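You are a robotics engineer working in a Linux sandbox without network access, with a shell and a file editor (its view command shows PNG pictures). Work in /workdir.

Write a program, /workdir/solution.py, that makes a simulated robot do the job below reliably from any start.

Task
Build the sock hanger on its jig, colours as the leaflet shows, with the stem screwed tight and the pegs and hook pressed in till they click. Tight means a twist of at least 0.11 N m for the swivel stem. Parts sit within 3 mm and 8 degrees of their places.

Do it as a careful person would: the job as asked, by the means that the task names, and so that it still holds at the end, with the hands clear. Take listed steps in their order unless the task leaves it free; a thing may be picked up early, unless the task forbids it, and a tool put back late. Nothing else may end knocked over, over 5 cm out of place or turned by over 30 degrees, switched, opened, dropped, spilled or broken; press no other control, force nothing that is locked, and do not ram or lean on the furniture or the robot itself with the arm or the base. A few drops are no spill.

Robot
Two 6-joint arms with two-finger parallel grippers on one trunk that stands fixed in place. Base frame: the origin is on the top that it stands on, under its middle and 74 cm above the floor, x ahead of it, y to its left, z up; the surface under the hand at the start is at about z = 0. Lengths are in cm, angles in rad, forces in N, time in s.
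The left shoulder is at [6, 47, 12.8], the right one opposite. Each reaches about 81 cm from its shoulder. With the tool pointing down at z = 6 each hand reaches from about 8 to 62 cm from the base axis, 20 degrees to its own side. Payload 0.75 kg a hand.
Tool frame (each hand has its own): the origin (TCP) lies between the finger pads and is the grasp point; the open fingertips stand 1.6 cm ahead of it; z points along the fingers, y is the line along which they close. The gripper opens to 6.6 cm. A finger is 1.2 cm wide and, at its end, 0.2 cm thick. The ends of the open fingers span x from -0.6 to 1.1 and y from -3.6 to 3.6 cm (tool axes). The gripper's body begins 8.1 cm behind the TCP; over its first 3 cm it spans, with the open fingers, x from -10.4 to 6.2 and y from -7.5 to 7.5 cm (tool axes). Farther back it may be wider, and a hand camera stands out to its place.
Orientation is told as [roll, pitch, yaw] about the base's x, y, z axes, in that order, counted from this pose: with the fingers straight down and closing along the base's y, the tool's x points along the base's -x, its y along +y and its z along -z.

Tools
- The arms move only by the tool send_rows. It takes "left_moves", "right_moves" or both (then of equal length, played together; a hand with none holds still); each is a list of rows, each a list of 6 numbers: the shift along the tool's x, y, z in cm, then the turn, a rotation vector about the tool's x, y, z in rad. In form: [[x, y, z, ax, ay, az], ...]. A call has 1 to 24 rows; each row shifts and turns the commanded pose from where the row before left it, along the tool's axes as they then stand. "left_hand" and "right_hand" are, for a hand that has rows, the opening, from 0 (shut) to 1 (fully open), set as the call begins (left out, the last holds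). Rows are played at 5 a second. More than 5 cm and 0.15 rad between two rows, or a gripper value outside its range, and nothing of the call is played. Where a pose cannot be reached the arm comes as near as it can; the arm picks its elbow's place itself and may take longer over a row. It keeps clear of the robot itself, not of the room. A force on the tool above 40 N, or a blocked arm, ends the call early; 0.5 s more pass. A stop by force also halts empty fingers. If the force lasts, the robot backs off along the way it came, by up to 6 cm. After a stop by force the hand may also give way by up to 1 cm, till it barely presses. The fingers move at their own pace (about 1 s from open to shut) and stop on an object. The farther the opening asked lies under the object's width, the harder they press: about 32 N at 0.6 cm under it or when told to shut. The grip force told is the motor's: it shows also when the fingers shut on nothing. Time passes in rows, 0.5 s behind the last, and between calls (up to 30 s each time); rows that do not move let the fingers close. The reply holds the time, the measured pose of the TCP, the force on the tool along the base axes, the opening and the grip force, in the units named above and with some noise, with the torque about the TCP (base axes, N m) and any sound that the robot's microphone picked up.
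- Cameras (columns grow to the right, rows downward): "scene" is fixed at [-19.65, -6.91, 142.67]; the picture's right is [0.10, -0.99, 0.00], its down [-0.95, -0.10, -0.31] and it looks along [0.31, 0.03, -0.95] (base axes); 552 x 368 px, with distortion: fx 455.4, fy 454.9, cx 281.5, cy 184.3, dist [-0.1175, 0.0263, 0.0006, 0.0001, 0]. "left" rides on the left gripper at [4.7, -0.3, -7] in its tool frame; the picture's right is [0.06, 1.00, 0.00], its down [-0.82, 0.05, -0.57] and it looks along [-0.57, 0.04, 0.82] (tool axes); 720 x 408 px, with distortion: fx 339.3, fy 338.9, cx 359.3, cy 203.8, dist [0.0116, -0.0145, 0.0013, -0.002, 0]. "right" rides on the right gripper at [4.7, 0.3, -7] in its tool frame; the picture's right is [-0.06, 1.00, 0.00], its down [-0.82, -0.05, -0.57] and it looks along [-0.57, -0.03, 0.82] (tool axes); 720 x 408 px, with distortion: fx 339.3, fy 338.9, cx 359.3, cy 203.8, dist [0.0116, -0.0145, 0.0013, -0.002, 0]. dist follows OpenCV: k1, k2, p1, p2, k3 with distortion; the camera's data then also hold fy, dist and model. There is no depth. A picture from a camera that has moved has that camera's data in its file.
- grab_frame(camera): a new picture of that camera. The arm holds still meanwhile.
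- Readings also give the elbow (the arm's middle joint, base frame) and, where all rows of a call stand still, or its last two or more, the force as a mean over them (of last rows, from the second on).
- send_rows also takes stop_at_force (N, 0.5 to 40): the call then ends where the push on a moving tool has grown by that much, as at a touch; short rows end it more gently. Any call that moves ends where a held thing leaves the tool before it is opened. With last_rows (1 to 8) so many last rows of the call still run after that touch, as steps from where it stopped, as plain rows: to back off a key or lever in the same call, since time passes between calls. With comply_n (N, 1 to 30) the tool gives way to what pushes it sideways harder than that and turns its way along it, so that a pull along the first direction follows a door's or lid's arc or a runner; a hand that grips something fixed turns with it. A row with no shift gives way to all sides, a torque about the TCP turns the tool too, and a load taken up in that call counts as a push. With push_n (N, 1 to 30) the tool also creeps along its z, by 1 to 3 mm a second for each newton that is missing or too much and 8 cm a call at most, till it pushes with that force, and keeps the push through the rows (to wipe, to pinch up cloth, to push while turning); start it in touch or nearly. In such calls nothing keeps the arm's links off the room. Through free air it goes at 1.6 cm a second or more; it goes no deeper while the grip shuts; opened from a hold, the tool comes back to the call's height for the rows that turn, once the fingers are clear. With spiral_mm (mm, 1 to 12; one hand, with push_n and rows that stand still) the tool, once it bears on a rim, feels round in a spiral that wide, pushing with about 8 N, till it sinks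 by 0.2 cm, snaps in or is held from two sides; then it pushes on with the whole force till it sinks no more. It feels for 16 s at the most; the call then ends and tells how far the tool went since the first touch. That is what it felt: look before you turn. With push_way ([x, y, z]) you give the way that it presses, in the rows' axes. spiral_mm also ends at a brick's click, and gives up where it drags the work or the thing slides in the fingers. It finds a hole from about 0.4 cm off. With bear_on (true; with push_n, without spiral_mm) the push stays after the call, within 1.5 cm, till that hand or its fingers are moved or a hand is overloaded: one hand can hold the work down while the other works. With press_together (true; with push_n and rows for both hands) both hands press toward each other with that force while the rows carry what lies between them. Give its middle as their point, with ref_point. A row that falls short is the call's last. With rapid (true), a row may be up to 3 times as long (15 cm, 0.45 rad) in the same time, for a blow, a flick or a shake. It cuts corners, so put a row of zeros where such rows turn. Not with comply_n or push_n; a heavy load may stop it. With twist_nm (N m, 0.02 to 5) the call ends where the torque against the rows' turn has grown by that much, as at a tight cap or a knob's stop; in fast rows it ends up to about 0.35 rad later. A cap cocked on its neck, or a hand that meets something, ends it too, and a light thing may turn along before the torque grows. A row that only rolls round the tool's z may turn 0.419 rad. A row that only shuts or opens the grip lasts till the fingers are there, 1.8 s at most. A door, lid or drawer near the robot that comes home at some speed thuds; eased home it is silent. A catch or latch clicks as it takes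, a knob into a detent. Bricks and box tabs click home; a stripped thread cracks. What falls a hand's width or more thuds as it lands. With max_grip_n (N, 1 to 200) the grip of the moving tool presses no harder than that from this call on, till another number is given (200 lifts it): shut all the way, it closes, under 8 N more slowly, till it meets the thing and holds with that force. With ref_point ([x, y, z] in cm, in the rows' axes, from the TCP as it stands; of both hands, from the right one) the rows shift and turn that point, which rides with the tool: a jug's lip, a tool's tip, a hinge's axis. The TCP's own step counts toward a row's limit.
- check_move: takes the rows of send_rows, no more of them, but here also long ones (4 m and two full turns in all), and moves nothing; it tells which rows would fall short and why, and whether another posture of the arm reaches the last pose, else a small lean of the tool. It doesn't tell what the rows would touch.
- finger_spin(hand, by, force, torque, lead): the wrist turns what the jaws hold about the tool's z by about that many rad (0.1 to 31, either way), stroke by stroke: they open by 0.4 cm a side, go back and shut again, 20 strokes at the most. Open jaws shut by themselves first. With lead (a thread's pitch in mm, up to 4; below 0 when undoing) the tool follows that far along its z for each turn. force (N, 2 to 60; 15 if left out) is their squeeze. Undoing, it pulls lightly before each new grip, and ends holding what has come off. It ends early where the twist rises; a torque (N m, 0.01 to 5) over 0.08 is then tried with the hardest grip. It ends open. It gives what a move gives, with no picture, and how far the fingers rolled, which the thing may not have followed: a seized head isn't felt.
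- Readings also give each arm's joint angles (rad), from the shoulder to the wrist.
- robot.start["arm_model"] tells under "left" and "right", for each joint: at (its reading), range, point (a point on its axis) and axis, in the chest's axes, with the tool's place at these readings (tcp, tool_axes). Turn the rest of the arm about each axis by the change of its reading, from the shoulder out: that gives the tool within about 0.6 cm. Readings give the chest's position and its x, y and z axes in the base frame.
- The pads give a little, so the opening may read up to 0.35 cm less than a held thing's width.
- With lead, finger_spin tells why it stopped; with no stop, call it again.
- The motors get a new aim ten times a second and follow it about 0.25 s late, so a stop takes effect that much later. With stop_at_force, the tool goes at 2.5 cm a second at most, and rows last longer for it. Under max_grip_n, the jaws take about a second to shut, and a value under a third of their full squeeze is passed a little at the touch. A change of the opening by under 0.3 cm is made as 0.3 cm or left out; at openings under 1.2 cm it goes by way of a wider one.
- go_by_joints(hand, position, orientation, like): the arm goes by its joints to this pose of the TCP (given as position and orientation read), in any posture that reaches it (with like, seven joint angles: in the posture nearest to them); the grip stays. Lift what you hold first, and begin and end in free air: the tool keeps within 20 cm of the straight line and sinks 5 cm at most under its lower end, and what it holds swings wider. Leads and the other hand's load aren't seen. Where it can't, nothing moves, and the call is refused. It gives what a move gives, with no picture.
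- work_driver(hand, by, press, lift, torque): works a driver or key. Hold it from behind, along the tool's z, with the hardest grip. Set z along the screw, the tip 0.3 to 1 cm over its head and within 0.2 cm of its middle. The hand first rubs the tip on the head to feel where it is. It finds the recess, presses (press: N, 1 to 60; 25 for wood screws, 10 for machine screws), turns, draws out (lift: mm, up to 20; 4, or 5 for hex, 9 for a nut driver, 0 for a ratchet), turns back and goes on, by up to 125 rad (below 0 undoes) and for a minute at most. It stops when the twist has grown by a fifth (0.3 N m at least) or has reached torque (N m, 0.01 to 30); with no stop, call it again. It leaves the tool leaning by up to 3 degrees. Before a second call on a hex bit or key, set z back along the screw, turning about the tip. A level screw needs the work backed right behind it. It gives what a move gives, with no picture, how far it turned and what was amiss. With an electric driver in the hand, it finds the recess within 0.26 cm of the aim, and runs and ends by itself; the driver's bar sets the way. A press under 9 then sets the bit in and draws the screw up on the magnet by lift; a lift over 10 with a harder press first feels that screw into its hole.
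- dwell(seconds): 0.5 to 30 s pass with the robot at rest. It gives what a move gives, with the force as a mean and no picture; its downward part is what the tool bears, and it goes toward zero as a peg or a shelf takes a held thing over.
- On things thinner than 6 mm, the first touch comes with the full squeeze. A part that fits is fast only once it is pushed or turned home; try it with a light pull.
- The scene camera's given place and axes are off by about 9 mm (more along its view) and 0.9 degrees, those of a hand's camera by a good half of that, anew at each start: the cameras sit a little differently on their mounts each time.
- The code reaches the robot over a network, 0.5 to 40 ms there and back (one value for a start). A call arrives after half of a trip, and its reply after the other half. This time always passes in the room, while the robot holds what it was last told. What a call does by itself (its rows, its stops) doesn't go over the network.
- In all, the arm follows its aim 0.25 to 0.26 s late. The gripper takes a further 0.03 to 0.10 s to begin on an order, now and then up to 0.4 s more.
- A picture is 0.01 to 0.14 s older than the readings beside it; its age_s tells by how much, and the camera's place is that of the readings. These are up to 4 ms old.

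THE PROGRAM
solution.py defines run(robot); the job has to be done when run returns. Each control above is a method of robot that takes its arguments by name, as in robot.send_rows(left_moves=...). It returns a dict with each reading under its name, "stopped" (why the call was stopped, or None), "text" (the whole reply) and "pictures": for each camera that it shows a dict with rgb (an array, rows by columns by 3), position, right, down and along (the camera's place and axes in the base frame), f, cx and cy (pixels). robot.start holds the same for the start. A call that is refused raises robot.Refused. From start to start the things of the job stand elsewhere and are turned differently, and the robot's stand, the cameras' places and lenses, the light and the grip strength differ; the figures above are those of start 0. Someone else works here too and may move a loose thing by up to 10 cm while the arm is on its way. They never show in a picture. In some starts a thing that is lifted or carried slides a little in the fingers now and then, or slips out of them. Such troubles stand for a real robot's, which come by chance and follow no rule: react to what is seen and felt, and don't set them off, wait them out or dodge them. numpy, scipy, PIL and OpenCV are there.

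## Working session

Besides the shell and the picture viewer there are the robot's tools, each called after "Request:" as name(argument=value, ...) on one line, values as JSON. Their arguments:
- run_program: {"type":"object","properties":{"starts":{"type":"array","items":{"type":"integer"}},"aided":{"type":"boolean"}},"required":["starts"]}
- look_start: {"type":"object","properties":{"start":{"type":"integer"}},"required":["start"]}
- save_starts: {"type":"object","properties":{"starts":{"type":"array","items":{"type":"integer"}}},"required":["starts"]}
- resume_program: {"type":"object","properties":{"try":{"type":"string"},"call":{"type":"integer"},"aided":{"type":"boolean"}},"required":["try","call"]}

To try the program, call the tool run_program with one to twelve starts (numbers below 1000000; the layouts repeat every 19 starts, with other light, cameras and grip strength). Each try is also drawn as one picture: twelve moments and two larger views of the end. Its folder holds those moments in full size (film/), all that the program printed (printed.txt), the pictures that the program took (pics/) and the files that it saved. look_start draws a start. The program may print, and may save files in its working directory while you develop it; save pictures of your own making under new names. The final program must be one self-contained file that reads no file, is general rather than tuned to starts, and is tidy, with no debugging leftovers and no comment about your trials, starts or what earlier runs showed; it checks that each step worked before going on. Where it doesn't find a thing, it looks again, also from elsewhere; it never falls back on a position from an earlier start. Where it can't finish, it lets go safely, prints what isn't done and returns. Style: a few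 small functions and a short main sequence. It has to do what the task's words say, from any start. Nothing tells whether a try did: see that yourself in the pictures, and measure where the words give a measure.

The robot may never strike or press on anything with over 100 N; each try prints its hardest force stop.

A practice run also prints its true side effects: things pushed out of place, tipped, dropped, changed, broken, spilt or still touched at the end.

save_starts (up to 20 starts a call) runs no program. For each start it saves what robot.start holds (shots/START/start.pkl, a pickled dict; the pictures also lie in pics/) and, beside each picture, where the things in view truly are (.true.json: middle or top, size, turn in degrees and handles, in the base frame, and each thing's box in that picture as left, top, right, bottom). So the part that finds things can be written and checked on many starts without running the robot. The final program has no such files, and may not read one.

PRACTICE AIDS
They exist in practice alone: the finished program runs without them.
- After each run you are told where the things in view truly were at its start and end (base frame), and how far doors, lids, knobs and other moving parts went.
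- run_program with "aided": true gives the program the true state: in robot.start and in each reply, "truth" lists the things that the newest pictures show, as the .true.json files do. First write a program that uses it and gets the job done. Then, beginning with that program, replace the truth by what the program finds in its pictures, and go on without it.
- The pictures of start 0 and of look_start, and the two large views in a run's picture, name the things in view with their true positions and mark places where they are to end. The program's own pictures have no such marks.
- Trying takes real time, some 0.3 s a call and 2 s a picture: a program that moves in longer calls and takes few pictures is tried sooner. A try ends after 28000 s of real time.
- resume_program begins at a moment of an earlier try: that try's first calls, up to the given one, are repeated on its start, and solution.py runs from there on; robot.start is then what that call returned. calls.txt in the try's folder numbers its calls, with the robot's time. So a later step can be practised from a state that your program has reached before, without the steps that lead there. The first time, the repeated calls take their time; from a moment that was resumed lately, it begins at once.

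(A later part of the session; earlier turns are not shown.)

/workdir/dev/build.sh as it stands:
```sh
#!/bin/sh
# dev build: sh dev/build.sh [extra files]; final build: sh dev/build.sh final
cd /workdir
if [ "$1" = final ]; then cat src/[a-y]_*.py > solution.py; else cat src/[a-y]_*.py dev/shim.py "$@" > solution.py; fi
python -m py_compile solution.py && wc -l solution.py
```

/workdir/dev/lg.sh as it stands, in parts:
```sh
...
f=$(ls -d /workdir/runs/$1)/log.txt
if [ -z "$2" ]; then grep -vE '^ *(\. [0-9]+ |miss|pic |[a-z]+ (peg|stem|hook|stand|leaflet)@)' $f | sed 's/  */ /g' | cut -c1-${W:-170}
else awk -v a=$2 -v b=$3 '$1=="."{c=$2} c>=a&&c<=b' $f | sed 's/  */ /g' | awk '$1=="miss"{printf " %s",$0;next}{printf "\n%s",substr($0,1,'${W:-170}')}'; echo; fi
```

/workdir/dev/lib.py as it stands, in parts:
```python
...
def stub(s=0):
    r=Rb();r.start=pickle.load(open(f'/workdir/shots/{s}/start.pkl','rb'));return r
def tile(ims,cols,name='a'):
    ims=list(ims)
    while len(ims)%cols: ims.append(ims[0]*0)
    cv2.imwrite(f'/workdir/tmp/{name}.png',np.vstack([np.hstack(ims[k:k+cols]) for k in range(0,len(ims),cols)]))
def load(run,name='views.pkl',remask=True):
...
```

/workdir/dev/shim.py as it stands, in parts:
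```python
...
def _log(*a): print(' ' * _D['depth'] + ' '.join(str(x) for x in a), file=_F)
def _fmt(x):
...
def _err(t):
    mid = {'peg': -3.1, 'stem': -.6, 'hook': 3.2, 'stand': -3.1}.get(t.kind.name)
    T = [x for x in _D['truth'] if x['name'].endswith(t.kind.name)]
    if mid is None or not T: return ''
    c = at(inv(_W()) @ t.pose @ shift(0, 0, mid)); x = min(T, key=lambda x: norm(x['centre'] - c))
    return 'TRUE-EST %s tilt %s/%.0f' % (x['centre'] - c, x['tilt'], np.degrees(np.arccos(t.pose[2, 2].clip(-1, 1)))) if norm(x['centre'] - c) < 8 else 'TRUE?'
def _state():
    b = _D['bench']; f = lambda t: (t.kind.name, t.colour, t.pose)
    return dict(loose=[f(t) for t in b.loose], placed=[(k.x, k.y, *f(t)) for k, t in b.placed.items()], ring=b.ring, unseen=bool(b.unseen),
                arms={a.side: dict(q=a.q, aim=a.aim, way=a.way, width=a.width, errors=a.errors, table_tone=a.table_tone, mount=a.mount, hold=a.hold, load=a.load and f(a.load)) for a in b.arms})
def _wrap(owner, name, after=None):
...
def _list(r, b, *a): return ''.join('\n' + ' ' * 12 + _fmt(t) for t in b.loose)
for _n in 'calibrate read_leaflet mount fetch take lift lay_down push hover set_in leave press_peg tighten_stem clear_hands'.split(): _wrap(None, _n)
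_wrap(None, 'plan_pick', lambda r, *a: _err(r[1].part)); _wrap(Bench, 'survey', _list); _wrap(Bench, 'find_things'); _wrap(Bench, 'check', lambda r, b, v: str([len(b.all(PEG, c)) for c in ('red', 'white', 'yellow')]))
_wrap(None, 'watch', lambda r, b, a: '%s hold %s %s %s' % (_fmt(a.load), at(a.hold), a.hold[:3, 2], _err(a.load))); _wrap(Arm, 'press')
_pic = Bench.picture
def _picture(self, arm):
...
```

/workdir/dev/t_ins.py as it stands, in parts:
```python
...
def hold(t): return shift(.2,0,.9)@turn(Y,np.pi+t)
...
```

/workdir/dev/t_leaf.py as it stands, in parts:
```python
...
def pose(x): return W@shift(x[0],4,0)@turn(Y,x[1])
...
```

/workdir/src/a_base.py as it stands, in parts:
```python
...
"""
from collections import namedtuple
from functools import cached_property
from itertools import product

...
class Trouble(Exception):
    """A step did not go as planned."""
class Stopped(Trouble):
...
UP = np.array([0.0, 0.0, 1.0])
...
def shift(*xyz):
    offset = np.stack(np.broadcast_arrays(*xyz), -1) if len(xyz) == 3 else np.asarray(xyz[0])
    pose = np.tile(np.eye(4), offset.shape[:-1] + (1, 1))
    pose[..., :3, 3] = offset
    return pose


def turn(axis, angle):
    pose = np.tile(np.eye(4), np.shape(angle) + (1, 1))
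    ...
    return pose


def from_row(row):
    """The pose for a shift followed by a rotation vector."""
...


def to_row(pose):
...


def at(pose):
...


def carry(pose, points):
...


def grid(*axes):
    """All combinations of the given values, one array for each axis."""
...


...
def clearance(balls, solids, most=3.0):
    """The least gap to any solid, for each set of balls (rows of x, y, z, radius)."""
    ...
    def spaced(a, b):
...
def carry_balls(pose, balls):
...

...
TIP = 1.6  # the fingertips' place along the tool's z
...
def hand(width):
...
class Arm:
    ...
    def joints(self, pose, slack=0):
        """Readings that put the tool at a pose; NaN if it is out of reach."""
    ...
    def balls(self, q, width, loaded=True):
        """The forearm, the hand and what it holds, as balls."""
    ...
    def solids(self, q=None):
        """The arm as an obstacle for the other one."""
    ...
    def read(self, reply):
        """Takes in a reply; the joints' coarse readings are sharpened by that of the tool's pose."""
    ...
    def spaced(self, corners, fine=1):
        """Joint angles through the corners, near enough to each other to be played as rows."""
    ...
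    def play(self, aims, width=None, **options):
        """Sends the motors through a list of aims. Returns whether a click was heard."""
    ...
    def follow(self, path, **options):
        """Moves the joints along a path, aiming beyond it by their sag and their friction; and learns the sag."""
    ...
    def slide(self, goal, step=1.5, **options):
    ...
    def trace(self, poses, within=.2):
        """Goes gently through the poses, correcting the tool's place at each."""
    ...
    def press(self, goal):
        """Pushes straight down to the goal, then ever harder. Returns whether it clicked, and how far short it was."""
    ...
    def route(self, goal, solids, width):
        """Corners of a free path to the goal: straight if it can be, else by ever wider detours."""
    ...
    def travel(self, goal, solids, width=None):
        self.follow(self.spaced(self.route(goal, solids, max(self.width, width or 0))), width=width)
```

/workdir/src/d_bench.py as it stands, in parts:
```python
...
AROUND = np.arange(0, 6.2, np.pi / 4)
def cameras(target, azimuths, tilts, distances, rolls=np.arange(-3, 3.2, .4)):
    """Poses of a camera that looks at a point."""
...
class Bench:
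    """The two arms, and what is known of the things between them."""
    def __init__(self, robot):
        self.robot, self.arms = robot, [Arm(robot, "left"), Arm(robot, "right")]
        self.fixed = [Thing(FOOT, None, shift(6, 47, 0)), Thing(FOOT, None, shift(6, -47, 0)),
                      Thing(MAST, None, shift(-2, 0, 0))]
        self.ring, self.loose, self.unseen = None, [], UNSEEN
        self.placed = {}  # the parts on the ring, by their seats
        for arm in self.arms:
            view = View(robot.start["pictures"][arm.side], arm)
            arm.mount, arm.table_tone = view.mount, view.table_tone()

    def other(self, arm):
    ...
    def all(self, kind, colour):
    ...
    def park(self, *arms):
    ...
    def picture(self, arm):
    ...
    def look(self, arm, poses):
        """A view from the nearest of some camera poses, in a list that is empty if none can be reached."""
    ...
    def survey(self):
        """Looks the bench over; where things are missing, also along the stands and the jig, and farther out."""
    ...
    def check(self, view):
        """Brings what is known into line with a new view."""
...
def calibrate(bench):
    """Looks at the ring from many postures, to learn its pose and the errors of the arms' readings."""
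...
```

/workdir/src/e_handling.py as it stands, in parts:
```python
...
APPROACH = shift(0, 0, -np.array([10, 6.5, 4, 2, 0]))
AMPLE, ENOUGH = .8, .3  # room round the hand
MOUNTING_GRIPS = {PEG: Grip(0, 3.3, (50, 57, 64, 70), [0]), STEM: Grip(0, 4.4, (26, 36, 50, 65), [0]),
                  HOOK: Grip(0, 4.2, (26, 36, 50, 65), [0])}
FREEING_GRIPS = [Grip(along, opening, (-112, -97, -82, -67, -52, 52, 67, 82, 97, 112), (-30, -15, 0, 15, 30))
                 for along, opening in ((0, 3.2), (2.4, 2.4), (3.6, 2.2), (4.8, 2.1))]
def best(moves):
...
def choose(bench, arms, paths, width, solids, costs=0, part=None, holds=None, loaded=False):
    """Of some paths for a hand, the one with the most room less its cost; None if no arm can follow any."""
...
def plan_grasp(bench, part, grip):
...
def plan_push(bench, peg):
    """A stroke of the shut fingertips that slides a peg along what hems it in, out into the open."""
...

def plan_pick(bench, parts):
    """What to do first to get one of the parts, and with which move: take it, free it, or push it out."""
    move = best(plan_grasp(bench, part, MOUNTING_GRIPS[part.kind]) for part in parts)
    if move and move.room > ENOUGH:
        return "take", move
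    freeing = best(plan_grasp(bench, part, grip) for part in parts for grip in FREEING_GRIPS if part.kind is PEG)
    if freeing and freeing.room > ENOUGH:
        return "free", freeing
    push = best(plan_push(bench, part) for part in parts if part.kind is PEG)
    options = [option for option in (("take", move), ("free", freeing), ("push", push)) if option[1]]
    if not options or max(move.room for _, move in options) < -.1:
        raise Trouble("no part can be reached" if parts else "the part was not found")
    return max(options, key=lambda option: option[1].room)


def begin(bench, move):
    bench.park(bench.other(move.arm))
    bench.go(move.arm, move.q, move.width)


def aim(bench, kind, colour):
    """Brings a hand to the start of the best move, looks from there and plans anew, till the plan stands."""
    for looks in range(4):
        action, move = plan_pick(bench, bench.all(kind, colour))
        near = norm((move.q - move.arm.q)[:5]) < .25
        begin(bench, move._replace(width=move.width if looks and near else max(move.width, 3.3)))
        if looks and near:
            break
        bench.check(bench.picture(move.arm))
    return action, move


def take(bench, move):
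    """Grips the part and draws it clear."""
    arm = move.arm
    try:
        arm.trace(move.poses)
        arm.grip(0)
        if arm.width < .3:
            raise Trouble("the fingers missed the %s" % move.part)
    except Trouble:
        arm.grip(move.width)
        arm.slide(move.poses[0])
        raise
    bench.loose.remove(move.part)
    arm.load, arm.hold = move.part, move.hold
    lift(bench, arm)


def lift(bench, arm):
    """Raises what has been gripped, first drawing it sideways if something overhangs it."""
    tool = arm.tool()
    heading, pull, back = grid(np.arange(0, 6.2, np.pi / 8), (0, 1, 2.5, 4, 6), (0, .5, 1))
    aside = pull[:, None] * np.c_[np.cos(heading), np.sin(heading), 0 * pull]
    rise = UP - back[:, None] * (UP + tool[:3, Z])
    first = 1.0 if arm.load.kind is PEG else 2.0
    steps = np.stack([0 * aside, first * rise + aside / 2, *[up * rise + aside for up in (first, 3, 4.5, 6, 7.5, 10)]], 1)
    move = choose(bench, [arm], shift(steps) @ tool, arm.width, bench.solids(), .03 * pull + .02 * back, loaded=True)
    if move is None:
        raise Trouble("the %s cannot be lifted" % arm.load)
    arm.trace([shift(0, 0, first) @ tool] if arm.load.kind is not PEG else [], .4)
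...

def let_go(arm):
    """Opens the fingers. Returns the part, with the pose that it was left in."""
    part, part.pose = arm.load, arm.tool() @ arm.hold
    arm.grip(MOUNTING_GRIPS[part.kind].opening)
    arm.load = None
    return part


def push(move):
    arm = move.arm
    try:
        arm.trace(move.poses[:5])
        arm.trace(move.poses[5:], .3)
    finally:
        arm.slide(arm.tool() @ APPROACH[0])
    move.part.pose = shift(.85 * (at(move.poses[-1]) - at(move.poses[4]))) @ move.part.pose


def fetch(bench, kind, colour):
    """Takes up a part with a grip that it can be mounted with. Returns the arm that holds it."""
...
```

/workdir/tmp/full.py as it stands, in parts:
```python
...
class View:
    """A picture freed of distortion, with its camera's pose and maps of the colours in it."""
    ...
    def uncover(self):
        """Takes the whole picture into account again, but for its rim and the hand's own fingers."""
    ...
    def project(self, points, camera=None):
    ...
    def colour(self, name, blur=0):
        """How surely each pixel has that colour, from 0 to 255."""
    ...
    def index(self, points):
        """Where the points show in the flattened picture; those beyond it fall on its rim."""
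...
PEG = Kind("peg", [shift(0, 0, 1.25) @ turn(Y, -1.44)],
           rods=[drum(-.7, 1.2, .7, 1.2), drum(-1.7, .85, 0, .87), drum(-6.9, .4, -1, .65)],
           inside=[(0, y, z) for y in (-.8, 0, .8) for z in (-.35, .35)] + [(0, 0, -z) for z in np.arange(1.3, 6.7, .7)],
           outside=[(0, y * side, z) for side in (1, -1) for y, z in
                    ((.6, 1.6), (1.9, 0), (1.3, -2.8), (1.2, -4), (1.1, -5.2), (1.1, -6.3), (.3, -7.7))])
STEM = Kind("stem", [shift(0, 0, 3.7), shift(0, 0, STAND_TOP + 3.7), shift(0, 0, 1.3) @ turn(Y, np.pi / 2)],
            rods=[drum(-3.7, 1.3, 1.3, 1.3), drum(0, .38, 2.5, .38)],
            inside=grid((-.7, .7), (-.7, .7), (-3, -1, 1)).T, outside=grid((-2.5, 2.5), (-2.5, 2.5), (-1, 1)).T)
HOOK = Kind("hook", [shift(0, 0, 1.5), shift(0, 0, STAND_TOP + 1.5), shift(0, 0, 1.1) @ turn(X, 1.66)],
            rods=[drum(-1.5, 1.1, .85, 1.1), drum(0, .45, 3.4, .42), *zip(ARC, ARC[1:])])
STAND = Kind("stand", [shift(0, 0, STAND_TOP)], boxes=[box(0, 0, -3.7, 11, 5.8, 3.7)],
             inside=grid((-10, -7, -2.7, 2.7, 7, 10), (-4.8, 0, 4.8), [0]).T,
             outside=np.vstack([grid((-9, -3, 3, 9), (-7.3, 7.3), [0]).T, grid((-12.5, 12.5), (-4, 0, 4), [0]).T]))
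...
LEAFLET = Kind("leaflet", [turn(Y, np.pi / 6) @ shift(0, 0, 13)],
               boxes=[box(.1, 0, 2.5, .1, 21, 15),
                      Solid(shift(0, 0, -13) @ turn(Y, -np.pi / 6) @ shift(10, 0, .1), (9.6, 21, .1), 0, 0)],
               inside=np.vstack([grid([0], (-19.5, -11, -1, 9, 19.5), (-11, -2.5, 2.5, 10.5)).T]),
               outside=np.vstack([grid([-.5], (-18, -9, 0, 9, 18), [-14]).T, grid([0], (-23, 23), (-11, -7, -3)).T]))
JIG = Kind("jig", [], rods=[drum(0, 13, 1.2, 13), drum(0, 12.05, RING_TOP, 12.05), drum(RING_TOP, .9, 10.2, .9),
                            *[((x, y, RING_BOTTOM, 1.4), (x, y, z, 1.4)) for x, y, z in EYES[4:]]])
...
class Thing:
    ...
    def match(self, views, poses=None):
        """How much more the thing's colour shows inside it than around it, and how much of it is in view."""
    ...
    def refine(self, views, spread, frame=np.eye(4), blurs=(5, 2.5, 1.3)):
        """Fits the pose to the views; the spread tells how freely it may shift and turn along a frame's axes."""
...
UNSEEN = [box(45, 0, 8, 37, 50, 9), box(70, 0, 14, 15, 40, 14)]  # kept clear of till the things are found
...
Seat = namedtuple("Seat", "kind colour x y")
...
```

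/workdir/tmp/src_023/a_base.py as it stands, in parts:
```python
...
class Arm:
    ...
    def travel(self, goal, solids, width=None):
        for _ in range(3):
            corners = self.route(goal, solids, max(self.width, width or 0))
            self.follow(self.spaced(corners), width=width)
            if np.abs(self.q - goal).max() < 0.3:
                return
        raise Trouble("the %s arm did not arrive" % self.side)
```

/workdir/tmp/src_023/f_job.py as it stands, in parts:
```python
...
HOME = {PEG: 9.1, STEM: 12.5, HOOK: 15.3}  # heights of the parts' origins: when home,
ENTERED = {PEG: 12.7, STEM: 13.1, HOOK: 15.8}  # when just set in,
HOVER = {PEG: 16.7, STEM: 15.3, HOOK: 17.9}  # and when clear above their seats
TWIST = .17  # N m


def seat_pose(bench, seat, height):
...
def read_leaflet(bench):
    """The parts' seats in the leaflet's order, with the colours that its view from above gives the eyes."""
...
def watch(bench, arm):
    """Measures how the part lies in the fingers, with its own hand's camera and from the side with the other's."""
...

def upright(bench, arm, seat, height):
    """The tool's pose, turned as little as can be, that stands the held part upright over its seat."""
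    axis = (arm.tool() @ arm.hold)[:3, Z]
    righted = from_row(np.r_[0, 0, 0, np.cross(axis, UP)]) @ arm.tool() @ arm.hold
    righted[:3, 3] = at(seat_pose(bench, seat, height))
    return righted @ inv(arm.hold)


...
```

```bash
cd /workdir; python - <<'EOF'
def rep(a,b):
    global s
    assert s.count(a)>=1,a
    s=s.replace(a,b)
def cut(a,b,new):
    global s
    i=s.index(a);j=s.index(b,i) if b else len(s);s=s[:i]+new+s[j:]
p='src/a_base.py';s=open(p).read()
rep("from collections import namedtuple\n","from collections import namedtuple\nfrom contextlib import suppress\n")
rep("from functools import cached_property\n","")
rep("""        self.follow(self.spaced(self.route(goal, solids, max(self.width, width or 0))), width=width)""",
"""        corners = self.route(goal, solids, max(self.width, width or 0))
        self.follow(self.spaced(np.repeat(corners, 2, 0)[1:-1]), width=width)  # a pause keeps corners from being cut""")
open(p,'w').write(s)

p='src/e_handling.py';s=open(p).read()
cut("def plan_pick(","def begin(",'''def plan_pick(bench, parts):
    """What to do first to get one of the parts, and with which move: take it, or free a peg, or push one out."""
    pegs = [part for part in parts if part.kind is PEG]
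    beside = [thing for thing in bench.loose if thing.kind is PEG and thing not in parts and
              any(clearance(carry_balls(thing.pose, PEG.balls), part.solids()) < 2.5 for part in parts)]
    options = []
    for action, moves in (("take", (plan_grasp(bench, part, MOUNTING_GRIPS[part.kind]) for part in parts)),
                          ("free", (plan_grasp(bench, peg, grip) for peg in pegs for grip in FREEING_GRIPS)),
                          ("push", (plan_push(bench, peg) for peg in pegs)),
                          ("free", (plan_grasp(bench, peg, grip) for peg in beside for grip in FREEING_GRIPS))):
        move = best(moves)
        if move and move.room > ENOUGH:
            return action, move
        options += [(action, move)] if move and move.room > -ENOUGH else []
    if not options:
        raise Trouble("the part cannot be reached" if parts else "the part was not found")
    return max(options, key=lambda option: option[1].room)


''')
cut("def aim(","def let_go(",'''def aim(bench, kind, colour):
    """Brings a hand to the start of the best move, looks from there and plans anew, till the plan stands."""
    for looks in range(7):
        action, move = plan_pick(bench, bench.all(kind, colour))
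        stands = looks and norm((move.q - move.arm.q)[:5]) < .25
        begin(bench, move if stands else move._replace(width=max(move.width, 3.3)))
        if stands:
            return action, move
        bench.check(bench.picture(move.arm))
    raise Trouble("the looks at the %s %s do not agree" % (colour, kind.name))


def take(bench, move):
    """Grips the part and draws it clear."""
    arm = move.arm
    try:
        arm.trace(move.poses[1:3], .3)
        arm.trace(move.poses[3:], .15)
        arm.grip(0)
        if arm.width < .3:
            raise Trouble("the fingers missed the %s" % move.part)
        arm.load, arm.hold = move.part, inv(arm.tool()) @ move.part.pose
        arm.hold[Y, 3] = move.hold[Y, 3]
        arm.hold[:3, :3] = move.hold[:3, :3]
        bench.loose.remove(move.part)
        way_out = plan_lift(bench, arm)
    except Trouble:
        arm.load = None
        arm.grip(move.width)
        arm.slide(move.poses[0])
        raise
    arm.trace(way_out[[2, 4]], .45)
    arm.slide(way_out[-1])


def plan_lift(bench, arm):
    """Poses that raise what has been gripped, first drawing it sideways if something overhangs it."""
    tool = arm.tool()
    heading, pull, back, twist = grid(np.arange(0, 6.2, np.pi / 8), (0, 1, 2.5, 4, 6), (0, .5, 1), (-.6, -.3, 0, .3, .6))
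    aside = pull[:, None] * np.c_[np.cos(heading), np.sin(heading), 0 * pull]
    rise = UP - back[:, None] * (UP + tool[:3, Z])
    steps = [shift(at(tool) + up * rise + share * aside) @ turn(Z, share * twist) @ shift(-at(tool))
             for up, share in ((0, 0), (1, .3), (2, .7), (3, 1), (4.5, 1), (6, 1), (7.5, 1), (10, 1))]
    costs = .03 * pull + .1 * back + .2 * np.abs(twist)
    move = choose(bench, [arm], np.stack(steps, 1) @ tool, arm.width, bench.solids(), costs, loaded=True)
    if move is None or move.room < -.5:
        raise Trouble("the %s cannot be lifted" % arm.load)
    return move.poses


def lay_down(bench, arm):
    """Lays the held part on a free spot of the table, where it is easy to take again."""
    part, grip = arm.load, MOUNTING_GRIPS[arm.load.kind]
    x, y, yaw = grid(np.arange(12, 56, 3), np.arange(-45, 46, 3), AROUND)
    rests = shift(x, y, .1) @ turn(Z, yaw) @ part.kind.rests[0]
    again = rests @ turn(Z, np.pi) @ inv(shift(.2, 0, .9) @ turn(Y, np.pi + np.radians(grip.tilts[1])))
    good = clearance(carry_balls(rests, part.kind.balls), bench.solids()) > 2.9
    good &= np.isfinite(arm.joints(again[:, None] @ APPROACH)).all((1, 2))
    rests, again = rests[good], again[good]
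    costs = .015 * norm(at(rests) - at(arm.tool()), axis=1) - .3 * clearance(carry_balls(again, hand(4)), bench.solids())
    k, spin, pitch = grid(np.argsort(costs)[:40], np.arange(0, 6.2, np.pi / 12), (0, .15, .4, .8))
    foot = shift(part.kind.balls[part.kind.balls[:, Z].argmin(), :3])
    tools = rests[k.astype(int)] @ foot @ turn(Y, pitch) @ inv(foot) @ turn(Z, spin) @ inv(arm.hold)
    costs = costs[k.astype(int)] + 2 * np.abs(tools[:, Z, Y]) + 4 * pitch + .3 * tools[:, Z, Z]
    paths = shift(0, 0, np.array([10, 5, 1.5, 0])) @ tools[:, None]
    move = choose(bench, [arm], paths, grip.opening, bench.solids(), costs)
    if move is None:
        raise Trouble("no place was found to lay the %s down" % part)
    begin(bench, move._replace(width=None))
    with suppress(Trouble):
        arm.trace(move.poses[2:], .25)
    bench.loose.append(let_go(arm))
    arm.slide(move.poses[0])


''')
rep("""        arm.trace(move.poses[:5])
        arm.trace(move.poses[5:], .3)""","""        arm.trace(move.poses[1:5], .15)
        arm.trace(move.poses[5:], .3)""")
open(p,'w').write(s)

p='src/f_job.py';s=open(p).read()
rep("TWIST = .17  # N m\n","TIGHT = .2  # N m as read: the twist asked for, and the wrist's own friction\n")
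cut("def upright(","",'''def inspect(bench, seat):
    """Looks at a seat from two sides, and notes whether its part stands in it, and how high."""
    views, part = [], Thing(seat.kind, seat.colour, None)
    for arm in bench.arms:
        bench.park(bench.other(arm))
        target = at(seat_pose(bench, seat, HOME[seat.kind] + 1))
        views += bench.look(arm, cameras(target, arm.sign * np.arange(.3, 2.5, .3), (1, 1.15), (19, 23, 27)))
    height, spin = grid(np.arange(HOME[seat.kind] - .4, ENTERED[seat.kind] + 1.5, .1), np.arange(0, 6.2, np.pi / 12))
    poses = seat_pose(bench, seat, height) @ turn(Z, spin)
    part.pose = poses[part.match(views, poses)[0].argmax()]
    part.refine(views, (.1, .1, .3, .02, .02, .2))
    bench.placed.pop(seat, None)
    if part.match(views)[0] > .45:
        bench.placed[seat] = part


def upright(bench, seat, pose, height):
    """The pose, turned as little as can be, that stands upright over the seat."""
    righted = from_row(np.r_[0, 0, 0, np.cross(pose[:3, Z], UP)]) @ pose
    return shift(at(seat_pose(bench, seat, height)) - at(righted)) @ righted


def holding(bench, arm, seat, height):
    """The tool's pose that holds its part upright over the seat."""
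    return upright(bench, seat, arm.tool() @ arm.hold, height) @ inv(arm.hold)


def hover(bench, arm, seat):
    """Brings the held part upright over its seat."""
    for _ in range(4):
        heights = np.array([HOVER[seat.kind] + 2, HOVER[seat.kind], ENTERED[seat.kind]])
        paths = seat_pose(bench, seat, heights) @ turn(Z, np.arange(0, 6.2, np.pi / 18))[:, None] @ inv(arm.hold)
        move = choose(bench, [arm], paths, 4.4, bench.solids(), .3 * np.abs(paths[:, 0, Z, Y]))
        if move is None or move.room < ENOUGH:
            raise Trouble("the %s cannot be brought to its seat as it is held" % arm.load)
        if norm(move.q - arm.q) > .4:
            begin(bench, move._replace(width=None))
        arm.trace(move.poses[1:2], .4)
        watch(bench, arm)
        if arm.load.pose[Z, Z] > .97:
            return
    raise Trouble("the %s keeps slipping in the fingers" % arm.load)


def off_seat(bench, part, seat):
    """How far the part's axis strays from its seat's."""
    return norm(carry(inv(seat_pose(bench, seat, 0)) @ part.pose, part.kind.balls[:, :3] * UP)[:, :2], axis=1).max()


def set_in(bench, arm, seat):
    """Lowers the held part into its seat, and makes sure that it went in."""
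    for _ in range(4):
        hover(bench, arm, seat)
        poses = [holding(bench, arm, seat, height) for height in np.linspace(HOVER[seat.kind], ENTERED[seat.kind], 4)]
        with suppress(Trouble):
            arm.trace(poses[:1], .25)
            arm.trace(poses[1:2], .12)
            arm.trace(poses[2:], .25)
        watch(bench, arm)
        if off_seat(bench, arm.load, seat) < .6 and arm.load.pose[Z, 3] < ENTERED[seat.kind] + .5:
            return
        arm.slide(poses[0])
    raise Trouble("the %s does not go into its seat" % arm.load)


def leave(bench, arm, seat):
    """Lets go of the part in its seat, and takes the hand away."""
    bench.placed[seat] = let_go(arm)
    heading, rise, back = grid(AROUND, (1, 3), (2.5, 4))
    away = shift(np.cos(heading) * .3, np.sin(heading) * .3, rise) @ arm.tool() @ shift(0, 0, -back)
    steps = np.linspace(0, 1, 4)[:, None, None] * to_row(inv(arm.tool()) @ away)
    paths = arm.tool() @ np.stack([from_row(step) for step in steps], 1)
    move = choose(bench, [arm], paths, arm.width, bench.solids(), -.02 * (rise + back))
    if move:
        arm.slide(move.poses[-1])


def press_peg(bench, seat):
    """Presses a peg home with the shut fingertips."""
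    peg = bench.placed[seat]
    facing, lean, roll = grid(AROUND, (0, .15, .3, .45), AROUND)
    tools = turn(Z, facing) @ turn(Y, np.pi - lean) @ turn(Z, roll) @ shift(-.2, 0, -TIP)
    lowest = carry(tools, grid((-.42, .82), (-.6, .6), [TIP]).T)[..., Z].min(1)
    heights = np.array([peg.pose[Z, 3] + 3, peg.pose[Z, 3] + .8, HOME[PEG]]) + .7 - lowest[:, None]
    move = choose(bench, bench.arms, seat_pose(bench, seat, heights) @ tools[:, None], .8, bench.solids([peg]), 2 * lean)
    if move is None or move.room < ENOUGH:
        raise Trouble("the %s cannot be reached from above" % peg)
    begin(bench, move)
    move.arm.trace(move.poses[1:2], .15)
    try:
        clicked, short = move.arm.press(move.poses[2])
    finally:
        move.arm.slide(move.poses[0])
    if not clicked or abs(short) > .4:
        raise Trouble("the %s did not click home" % peg)
    peg.pose = seat_pose(bench, seat, HOME[PEG])


def stroke(bench, arm, seat, squeeze):
    """Winds the open hand back, grips the stem and turns it on. Returns whether it is tight."""
    roll = -arm.sign * np.eye(6)[5]
    arm.follow([arm.q - (arm.q @ roll + 2.6) * roll])
    arm.trace([upright(bench, seat, arm.tool() @ turn(Y, np.pi), HOME[STEM] + 1.1) @ turn(Y, np.pi)], .12)
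    try:
        arm.grip(0, max_grip_n=squeeze)
        if abs(arm.width - 2.5) > .3:
            raise Trouble("the stem is not between the fingers")
        with suppress(Stopped):
            arm.play([arm.aim + 5 * roll], twist_nm=TIGHT - .05)
        arm.play(arm.aim + np.array([.05, .1, .15, .15])[:, None] * roll)
        return abs(arm.reply[arm.side + "_ft_torque"][Z]) > TIGHT
    finally:
        arm.aim, last = arm.aim, None
        arm.grip(4.2, max_grip_n=200)


def tighten_stem(bench, seat):
    """Screws the stem down by strokes of the wrist, with a grip that slips before the thread comes to harm."""
    paths = seat_pose(bench, seat, HOME[STEM] + np.array([5, 3, 1.1])) @ (turn(Z, AROUND) @ turn(Y, np.pi))[:, None]
    move = choose(bench, bench.arms, paths, 4.2, bench.solids([bench.placed[seat]]))
    if move is None:
        raise Trouble("the stem cannot be reached from above")
    begin(bench, move)
    move.arm.trace(move.poses[1:])
    try:
        tight = any(stroke(bench, move.arm, seat, squeeze) for squeeze in (22, 22, 22, 22, 22, 26, 30))
    finally:
        move.arm.slide(shift(0, 0, 4) @ move.arm.tool())
    if not tight:
        raise Trouble("the stem does not come tight")


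def mount(bench, seat):
    """Puts a part into its seat and makes it fast. A second try begins with a fresh look at everything."""
    if bench.begun == seat:
        inspect(bench, seat)
        bench.survey()
    bench.begun = seat
    if seat not in bench.placed:
        arm = fetch(bench, seat.kind, seat.colour)
        set_in(bench, arm, seat)
        if seat.kind is HOOK and not arm.press(holding(bench, arm, seat, HOME[HOOK]))[0]:
            raise Trouble("the hook did not click home")
        leave(bench, arm, seat)
    if seat.kind is PEG:
        return press_peg(bench, seat)
    if seat.kind is STEM:
        tighten_stem(bench, seat)
    inspect(bench, seat)
    if seat not in bench.placed or abs(bench.placed[seat].pose[Z, 3] - HOME[seat.kind]) > .35:
        raise Trouble("the %s is not seen to be home" % seat.kind.name)


def prepare(bench):
    """Finds the ring and the things round it. Returns the seats, in the leaflet's order."""
    if bench.ring is None:
        calibrate(bench)
    bench.survey()
    return read_leaflet(bench)


def clear_hands(bench):
    """Lays down what the hands still hold, and parks them."""
    for arm in bench.arms:
        if arm.load:
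            arm.grip(0)
            if arm.width > .3:
                lay_down(bench, arm)
        arm.load = None
    bench.park(*bench.arms)


def persist(bench, step, *details, tries=5):
    """Does a step; after trouble, clears the hands and tries again."""
    for attempt in range(tries):
        try:
            if attempt:
                clear_hands(bench)
            return step(bench, *details)
        except (Trouble, bench.robot.Refused) as trouble:
            print("Trouble:", trouble)
    raise Trouble("given up after %d tries" % tries)


def run(robot):
    bench, todo = Bench(robot), None
    try:
        todo = persist(bench, prepare)
        while todo:
            persist(bench, mount, todo[0])
            todo.pop(0)
        print("The hanger is built.")
    except Trouble as trouble:
        left = ", ".join("%s %s" % (seat.colour, seat.kind.name) for seat in todo) if todo else "the whole hanger"
        print("Not done (%s): %s" % (trouble, left))
    with suppress(Trouble):
        persist(bench, clear_hands, tries=2)
''')
rep("        arm.aim, last = arm.aim, None\n","")
open(p,'w').write(s)

p='src/d_bench.py';s=open(p).read()
rep("        self.placed = {}  # the parts on the ring, by their seats\n","        self.placed, self.begun = {}, None  # the parts on the ring, by their seats; and the seat last worked on\n")
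open(p,'w').write(s)

p='dev/shim.py';s=open(p).read()
rep("way=a.way","sag=a.sag")
rep("'calibrate read_leaflet mount fetch take lift lay_down push hover set_in leave press_peg tighten_stem clear_hands'","'calibrate read_leaflet mount fetch take lay_down push hover set_in leave press_peg tighten_stem stroke clear_hands'")
rep("_pic = Bench.picture","""_wrap(None, 'inspect', lambda r, b, s: _fmt(b.placed[s]) + ' ' + _err(b.placed[s]) if s in b.placed else 'EMPTY'); _wrap(None, 'plan_lift', lambda r, b, a: str(at(r[-1]) - at(r[0])))
_m = Thing.match
def _match(self, views, poses=None):
    r = _m(self, views, poses)
    if poses is None and (self.kind is STAND and len(views) == 1 and r[1] > .1 or _D['events'][-1]['name'] in ('watch', 'inspect')): _log('match', self, '%.2f seen %.2f' % r)
    return r
Thing.match = _match
_pic = Bench.picture""")
rep("        return r\n_init","""        odd = [l for l in r['text'].split('\\n') if l.strip() and not l.startswith(('time_s', 'left', 'right', 'chest', 'heard'))]
        if odd: _log('TEXT', odd)
        return r
_init""")
open(p,'w').write(s)
EOF
sed -i 's/(\\. \[0-9\]+ |miss|pic |/(\\. [0-9]+ |miss|pic |match |/' dev/lg.sh; cat dev/lg.sh | sed -n 4p; sh dev/build.sh; (OMP_NUM_THREADS=1 python dev/t_plan2.py 0 1 2 3 4 5 > tmp/o1 & OMP_NUM_THREADS=1 python dev/t_plan2.py 6 7 8 9 10 11 > tmp/o2; wait); cat tmp/o1 tmp/o2 | sed 's/t0.8/t/g'
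```

```text
if [ -z "$2" ]; then grep -vE '^ *(\. [0-9]+ |miss|pic |match |[a-z]+ (peg|stem|hook|stand|leaflet)@)' $f | sed 's/  */ /g' | cut -c1-${W:-170}
1363 solution.py
0 6 f0.8 f0.8 f0.8 f0.8 t t f0.8 f0.8 t t0.6 f0.4 p0.8([42.0, -31.0], [45.0, -21.0]) t t
1 8 t t f0.8 f0.8 t t f0.6 p0.8([16.0, 13.0], [21.0, 13.0]) t t p0.8([11.0, 16.0], [8.0, 27.0]) p0.6([37.0, -42.0], [27.0, -45.0]) t t
2 4 t f0.8 f0.8 f0.7 t f0.8 f0.7 f0.8 t t0.3 f0.8 f0.8 t t
3 6 t t t f0.8 t0.5 f0.8 f0.8 p0.1([39.0, 23.0], [35.0, 23.0]) t f0.8 f0.8 f0.6 t t
4 9 f0.8 f0.8 p0.8([45.0, -13.0], [31.0, -11.0]) t f0.8 f0.8 p0.4([39.0, 23.0], [29.0, 20.0]) t0.4 f0.8 f0.8 p0.8([27.0, 32.0], [29.0, 28.0]) t t
5 3 t t f0.8 f0.6 t f0.8 f0.8 f0.8 t t t t t t
6 4 t t0.6 t f0.8 t t t t t f0.6 f0.6 p0.8([39.0, -13.0], [35.0, -15.0]) t t
7 5 t f0.8 f0.8 f0.6 t t t f0.8 t t0.7 f0.4 p0.8([17.0, 21.0], [16.0, 29.0]) t t
8 6 t f0.8 f0.8 p0.8([22.0, 25.0], [20.0, 32.0]) t0.7 t t0.4 t0.7 f0.8 f0.8 p0.8([22.0, 38.0], [29.0, 41.0]) f-0.3 t t
9 6 t t0.5 f0.8 f0.8 t f0.7 f0.7 f0.8 t t0.4 f0.8 p0.2([34.0, -43.0], [48.0, -47.0]) t t
10 4 t f0.8 f0.7 f0.8 t t t0.7 f0.8 t f0.8 f0.8 f0.8 t t
11 6 f0.8 f0.8 f0.5 t t f0.8 f0.7 f0.8 f0.8 f0.8 f0.7 t t
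```

```bash
cd /workdir; python - <<'EOF'
p='src/e_handling.py';s=open(p).read()
a=s.index("        arm.load, arm.hold = move.part, inv(arm.tool())");b=s.index("        way_out = plan_lift")
s=s[:a]+"        arm.load, arm.hold = move.part, move.hold\n        bench.loose.remove(move.part)\n"+s[b:]
open(p,'w').write(s)
EOF
sh dev/build.sh
```

```text
1361 solution.py
```

Request:
run_program(starts=[5,10,2,6], aided=true)

```text
start 5: the program ran to its end; ended at 1152 s after 722 calls; force stops 1, the hardest at 40 N; side effects: none; picture: runs/025_start5/film.png
truly, at the start (base frame, cm): hanging peg middle [27.1, 33.8, 0.9], turned -122.0 degrees; hanging peg middle [28.1, -40.9, 0.9], turned -28.0 degrees; hanging peg middle [22.1, 13.0, 0.8], turned 90.0 degrees; hanging peg middle [21.7, -41.3, 0.8], turned 70.0 degrees; hanging peg middle [44.2, -21.9, 0.8], turned -164.0 degrees; hanging peg middle [20.5, 30.8, 0.8], turned 47.0 degrees; hanging peg middle [15.3, -30.8, 0.8], turned 129.0 degrees; hanging peg middle [19.8, 35.9, 0.8], turned 29.0 degrees; hanging peg middle [16.9, 14.2, 0.8], turned 89.0 degrees; hanging peg middle [17.6, -22.8, 0.8], turned 138.0 degrees; hanging peg middle [51.1, 24.8, 0.8], turned 172.0 degrees; hanging peg middle [48.5, -36.0, 0.8], turned 70.0 degrees; swivel stem middle [41.4, 23.2, 10.5], turned -102.0 degrees; swivel hook middle [42.8, -32.0, 12.1], turned -90.0 degrees; hanger ring middle [36.0, -5.0, 8.9], turned -90.0 degrees; peg stand middle [34.5, -32.0, 4.3], turned -90.0 degrees
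truly, at the end (base frame, cm): hanging peg middle [27.1, 33.8, 0.9], turned -122.0 degrees; hanging peg middle [28.1, -40.9, 0.9], turned -28.0 degrees; hanging peg middle [54.4, -10.5, 0.8], turned -88.0 degrees; hanging peg middle [21.7, -41.3, 0.8], turned 70.0 degrees; hanging peg middle [44.2, -21.9, 0.8], turned -164.0 degrees; hanging peg middle [20.5, 30.8, 0.8], turned 47.0 degrees; hanging peg middle [15.3, -30.8, 0.8], turned 129.0 degrees; hanging peg middle [19.8, 35.9, 0.8], turned 29.0 degrees; hanging peg middle [40.4, -0.8, 6.1], turned 77.0 degrees; hanging peg middle [31.8, -0.8, 6.0], turned -171.0 degrees; hanging peg middle [31.8, -9.2, 6.0], turned 179.0 degrees; hanging peg middle [40.2, -9.3, 6.0], turned -31.0 degrees; swivel stem middle [41.4, 23.2, 10.5], turned -102.0 degrees; swivel hook middle [42.5, -31.7, 12.1], turned -89.0 degrees; peg stand middle [34.2, -31.8, 4.3], turned -89.0 degrees; peg stand middle [33.3, 24.9, 4.3], turned -102.0 degrees
Trouble: stopped in row 2 (right hand): the force on the tool passed its limit at 40 N (the readings are from after the stop); the commanded pose is now the measured one
Trouble: the white peg is not seen in the fingers
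Trouble: the white peg is not seen in the fingers
Trouble: the white peg is not seen in the fingers
Trouble: stopped in row 5 (left hand): the held thing left the tool; the commanded pose is now the measured one
Trouble: the white peg is not seen in the fingers
Not done (given up after 5 tries): white peg, white peg, white peg, white peg, yellow peg, yellow peg, yellow peg, yellow peg, black stem, blue hook
calls 722 pics 196 real 946 cpu 62

start 10: the program ran to its end; ended at 1173 s after 730 calls; force stops 0; side effects: none; picture: runs/025_start10/film.png
truly, at the start (base frame, cm): hanging peg middle [17.6, 36.4, 0.8], turned -159.0 degrees; hanging peg middle [10.6, -32.5, 0.8], turned 169.0 degrees; hanging peg middle [50.7, 18.2, 0.8], turned -34.0 degrees; hanging peg middle [48.8, -26.8, 0.8], turned 56.0 degrees; hanging peg middle [43.5, -31.8, 0.9], turned 24.0 degrees; hanging peg middle [49.5, 15.5, 0.8], turned 126.0 degrees; hanging peg middle [12.5, -22.8, 0.8], turned -166.0 degrees; hanging peg middle [10.5, 27.5, 0.8], turned 151.0 degrees; hanging peg middle [26.3, 18.1, 1.0], turned 132.0 degrees; hanging peg middle [11.8, -27.9, 0.8], turned -105.0 degrees; hanging peg middle [32.5, 39.0, 0.8], turned -164.0 degrees; hanging peg middle [38.0, -38.0, 0.9], turned -72.0 degrees; swivel stem middle [42.9, 23.4, 10.5], turned -95.0 degrees; swivel hook middle [37.8, -27.0, 12.1], turned -90.0 degrees; hanger ring middle [31.0, 0.0, 8.9], turned -90.0 degrees; peg stand middle [29.5, -27.0, 4.3], turned -90.0 degrees
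truly, at the end (base frame, cm): hanging peg middle [22.0, 15.4, 0.8], turned 176.0 degrees; hanging peg middle [10.6, -32.5, 0.8], turned 169.0 degrees; hanging peg middle [50.7, 18.2, 0.8], turned -34.0 degrees; hanging peg middle [48.8, -26.8, 0.8], turned 56.0 degrees; hanging peg middle [43.5, -31.8, 0.9], turned 24.0 degrees; hanging peg middle [49.5, 15.5, 0.8], turned 126.0 degrees; hanging peg middle [12.5, -22.8, 0.8], turned -166.0 degrees; hanging peg middle [10.5, 27.5, 0.8], turned 151.0 degrees; hanging peg middle [26.9, -4.3, 6.0], turned 80.0 degrees; hanging peg middle [35.3, -4.2, 6.0], turned -77.0 degrees; hanging peg middle [35.2, 4.1, 6.0], turned 172.0 degrees; hanging peg middle [26.8, 4.2, 6.0], turned -59.0 degrees; swivel stem middle [42.9, 23.4, 10.5], turned -95.0 degrees; swivel hook middle [37.8, -27.0, 12.1], turned -90.0 degrees; peg stand middle [29.5, -27.0, 4.3], turned -90.0 degrees; peg stand middle [34.7, 24.1, 4.3], turned -95.0 degrees
Trouble: something is in the way of the left hand
Trouble: the white peg is not seen in the fingers
Trouble: the white peg is not seen in the fingers
Trouble: the white peg is not seen in the fingers
Trouble: the white peg is not seen in the fingers
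Trouble: the white peg is not seen in the fingers
Not done (given up after 5 tries): white peg, white peg, white peg, white peg, yellow peg, yellow peg, yellow peg, yellow peg, black stem, blue hook
calls 730 pics 192 real 985 cpu 66

start 2: the program ran to its end; ended at 722 s after 460 calls; force stops 0; side effects: none; picture: runs/025_start2/film.png
truly, at the start (base frame, cm): hanging peg middle [19.1, 30.2, 0.8], turned -51.0 degrees; hanging peg middle [50.0, -12.6, 0.8], turned 113.0 degrees; hanging peg middle [39.7, 21.1, 0.8], turned -151.0 degrees; hanging peg middle [51.0, -2.9, 0.8], turned -136.0 degrees; hanging peg middle [17.8, -5.3, 0.8], turned 95.0 degrees; hanging peg middle [37.9, 43.5, 0.8], turned 118.0 degrees; hanging peg middle [20.3, -25.2, 0.8], turned 96.0 degrees; hanging peg middle [21.4, 43.5, 0.8], turned 102.0 degrees; hanging peg middle [18.2, 36.6, 0.8], turned -56.0 degrees; hanging peg middle [31.8, -13.4, 1.0], turned -56.0 degrees; hanging peg middle [50.8, 36.4, 0.8], turned -143.0 degrees; hanging peg middle [40.5, -12.0, 0.9], turned -39.0 degrees; swivel hook middle [42.8, -22.0, 12.1], turned -90.0 degrees; hanger ring middle [36.0, 5.0, 8.9], turned -90.0 degrees; peg stand middle [34.5, -22.0, 4.3], turned -90.0 degrees; peg stand middle [34.5, 32.0, 4.3], turned -90.0 degrees
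truly, at the end (base frame, cm): hanging peg middle [19.1, 30.2, 0.8], turned -51.0 degrees; hanging peg middle [50.0, -12.6, 0.8], turned 113.0 degrees; hanging peg middle [39.7, 21.1, 0.8], turned -151.0 degrees; hanging peg middle [51.0, -2.9, 0.8], turned -136.0 degrees; hanging peg middle [17.8, -5.3, 0.8], turned 95.0 degrees; hanging peg middle [37.9, 43.5, 0.8], turned 118.0 degrees; hanging peg middle [20.3, -25.2, 0.8], turned 96.0 degrees; hanging peg middle [21.4, 43.5, 0.8], turned 102.0 degrees; hanging peg middle [18.2, 36.6, 0.8], turned -56.0 degrees; hanging peg middle [31.7, 9.2, 6.0], turned -59.0 degrees; hanging peg middle [40.3, 9.2, 6.0], turned -155.0 degrees; hanging peg middle [31.8, 0.8, 6.0], turned 10.0 degrees; swivel stem middle [42.8, 32.0, 10.5], turned -90.0 degrees; swivel hook middle [42.8, -22.0, 12.1], turned -90.0 degrees; peg stand middle [34.5, 32.0, 4.3], turned -90.0 degrees; peg stand middle [34.5, -22.0, 4.3], turned -90.0 degrees
Trouble: something is in the way of the left hand
Trouble: something is in the way of the left hand
Trouble: the left arm did not follow
Trouble: the left arm did not follow
Trouble: the left arm did not follow
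Trouble: the left arm did not follow
Trouble: the left arm did not follow
Not done (given up after 5 tries): red peg, white peg, white peg, white peg, white peg, yellow peg, yellow peg, yellow peg, yellow peg, black stem, blue hook
Trouble: the left arm did not follow
Trouble: the left arm did not follow
calls 460 pics 116 real 619 cpu 47

start 6: the program ran to its end; ended at 989 s after 604 calls; force stops 0; side effects: none; picture: runs/025_start6/film.png
truly, at the start (base frame, cm): hanging peg middle [31.4, 31.9, 1.0], turned -11.0 degrees; hanging peg middle [39.7, -17.2, 0.9], turned 138.0 degrees; hanging peg middle [21.7, 40.5, 0.8], turned 151.0 degrees; hanging peg middle [14.8, -32.9, 0.8], turned -45.0 degrees; hanging peg middle [34.9, -16.1, 0.8], turned -137.0 degrees; hanging peg middle [18.6, 14.3, 0.8], turned -126.0 degrees; hanging peg middle [13.3, -19.8, 0.8], turned 49.0 degrees; hanging peg middle [20.7, 12.9, 0.8], turned 57.0 degrees; hanging peg middle [15.9, 30.3, 0.8], turned -106.0 degrees; hanging peg middle [21.2, -18.5, 1.0], turned -80.0 degrees; hanging peg middle [39.3, 35.3, 0.8], turned 3.0 degrees; hanging peg middle [47.2, -20.9, 0.8], turned 76.0 degrees; swivel stem middle [41.1, 25.3, 10.5], turned -81.0 degrees; swivel hook middle [39.3, -23.9, 12.1], turned -79.0 degrees; hanger ring middle [31.0, 0.0, 8.9], turned -90.0 degrees; peg stand middle [31.1, -25.5, 4.3], turned -79.0 degrees
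truly, at the end (base frame, cm): hanging peg middle [16.2, 32.1, 0.8], turned 45.0 degrees; hanging peg middle [39.7, -17.2, 0.9], turned 138.0 degrees; hanging peg middle [17.4, 20.5, 0.8], turned -1.0 degrees; hanging peg middle [53.9, -15.7, 0.8], turned -87.0 degrees; hanging peg middle [34.9, -16.1, 0.8], turned -137.0 degrees; hanging peg middle [18.6, 14.3, 0.8], turned -126.0 degrees; hanging peg middle [13.3, -19.8, 0.8], turned 49.0 degrees; hanging peg middle [20.7, 12.9, 0.8], turned 57.0 degrees; hanging peg middle [26.6, -4.3, 6.0], turned 120.0 degrees; hanging peg middle [35.2, 4.2, 6.0], turned -79.0 degrees; hanging peg middle [26.8, 4.2, 6.0], turned 63.0 degrees; hanging peg middle [35.2, -4.2, 6.0], turned 153.0 degrees; swivel stem middle [41.1, 25.3, 10.5], turned -81.0 degrees; swivel hook middle [39.3, -23.9, 12.1], turned -79.0 degrees; peg stand middle [31.1, -25.5, 4.3], turned -79.0 degrees; peg stand middle [33.0, 24.0, 4.3], turned -81.0 degrees
Trouble: the white peg is not seen in the fingers
Trouble: the white peg is not seen in the fingers
Trouble: the white peg is not seen in the fingers
Trouble: the white peg is not seen in the fingers
Trouble: the white peg is not seen in the fingers
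Not done (given up after 5 tries): white peg, white peg, white peg, white peg, yellow peg, yellow peg, yellow peg, yellow peg, black stem, blue hook
calls 604 pics 168 real 823 cpu 56
```

```bash
cd /workdir; cat >> dev/lib.py <<'EOF'
KINDS={k.name:k for k in (PEG,STEM,HOOK,STAND,LEAFLET)}
class Dump:
    def __init__(s,run):
        s.d=d=pickle.load(open(glob.glob(f'/workdir/runs/{run}/dump.pkl')[0],'rb'));s.b=s.bench(d['state']);s.W=d['W'];s.ev=d['events']
    def bench(s,st):
        if isinstance(st,int): st=s.ev[st]['state']
        b=Bench(stub(0));T=lambda x:Thing(KINDS[x[0]],x[1],x[2].copy())
        b.ring=st['ring'];b.loose=[T(x) for x in st['loose']];b.unseen=UNSEEN if st['unseen'] else []
        b.placed={Seat(KINDS[x[2]],x[3],x[0],x[1]):T(x[2:]) for x in st['placed']}
        if b.ring is not None: b.fixed.append(Thing(JIG,None,b.ring))
        for a in b.arms:
            a.__dict__.update(st['arms'][a.side]);a.load=a.load and T(a.load)
        return b
    def view(s,n):
        x=s.d['views'][n];v=View.__new__(View);v.__dict__.update(x);v.rgb=cv2.imdecode(x['rgb'],1);v.arm=s.b.arms[x['arm']=='right'];v.maps={};v.n=n;v.uncover();return v
    def true(s,v,name):
        return [carry(s.W,np.array([t['centre']]))[0] for t in v.truth if t['name'].endswith(name)]
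def crop(v,p,im,size=(300,300),scale=1):
    c=v.project(np.array([p]))[0];M=np.array([[scale,0,size[0]/2-scale*c[0]],[0,scale,size[1]/2-scale*c[1]]]);return cv2.warpAffine(im,M,size,flags=cv2.INTER_CUBIC)
EOF
cat > dev/t_w.py <<'EOF'
exec(open('dev/lib.py').read())
ims=[]
for run in ('025_start5','025_start10','025_start6'):
    D=Dump(run);k=0
    for i,e in enumerate(D.ev):
        if e['name']=='watch' and any(a['load'] and a['load'][1]=='white' for a in e['state']['arms'].values()) and k<2:
            k+=1;b=D.bench(i);a=[a for a in b.arms if a.load][0];P=a.tool()@a.hold
            for n in (e['view'],e['view']+1):
                v=D.view(n);p=at(P@shift(0,0,-3));ims+=[crop(v,p,v.rgb[...,::-1],(260,260)),crop(v,p,np.dstack([v.colour('white')]*3),(260,260))]
tile(ims,8)
EOF
OMP_NUM_THREADS=1 python dev/t_w.py; grep -h TEXT runs/025*/log.txt | sed 's/[0-9.-]\+/N/g; s/  */ /g' | cut -c1-330 | sort | uniq -c | sort -rn | head -8
```

```text
    429  TEXT ['stops so far: N, the hardest at N N']
      1  TEXT ['stops so far: N, the hardest at N N', 'stopped in row N (right hand): the force on the tool passed its limit at N N (the readings are from after the stop); the commanded pose is now the measured one']
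      1  TEXT ['stops so far: N, the hardest at N N', 'stopped in row N (left hand): the held thing left the tool; the commanded pose is now the measured one']
      1  TEXT ["stopped in row N (left hand): the force on the tool changed by as much as was asked; the commanded pose now lies on the row's line, as far along as the tool got"]
```

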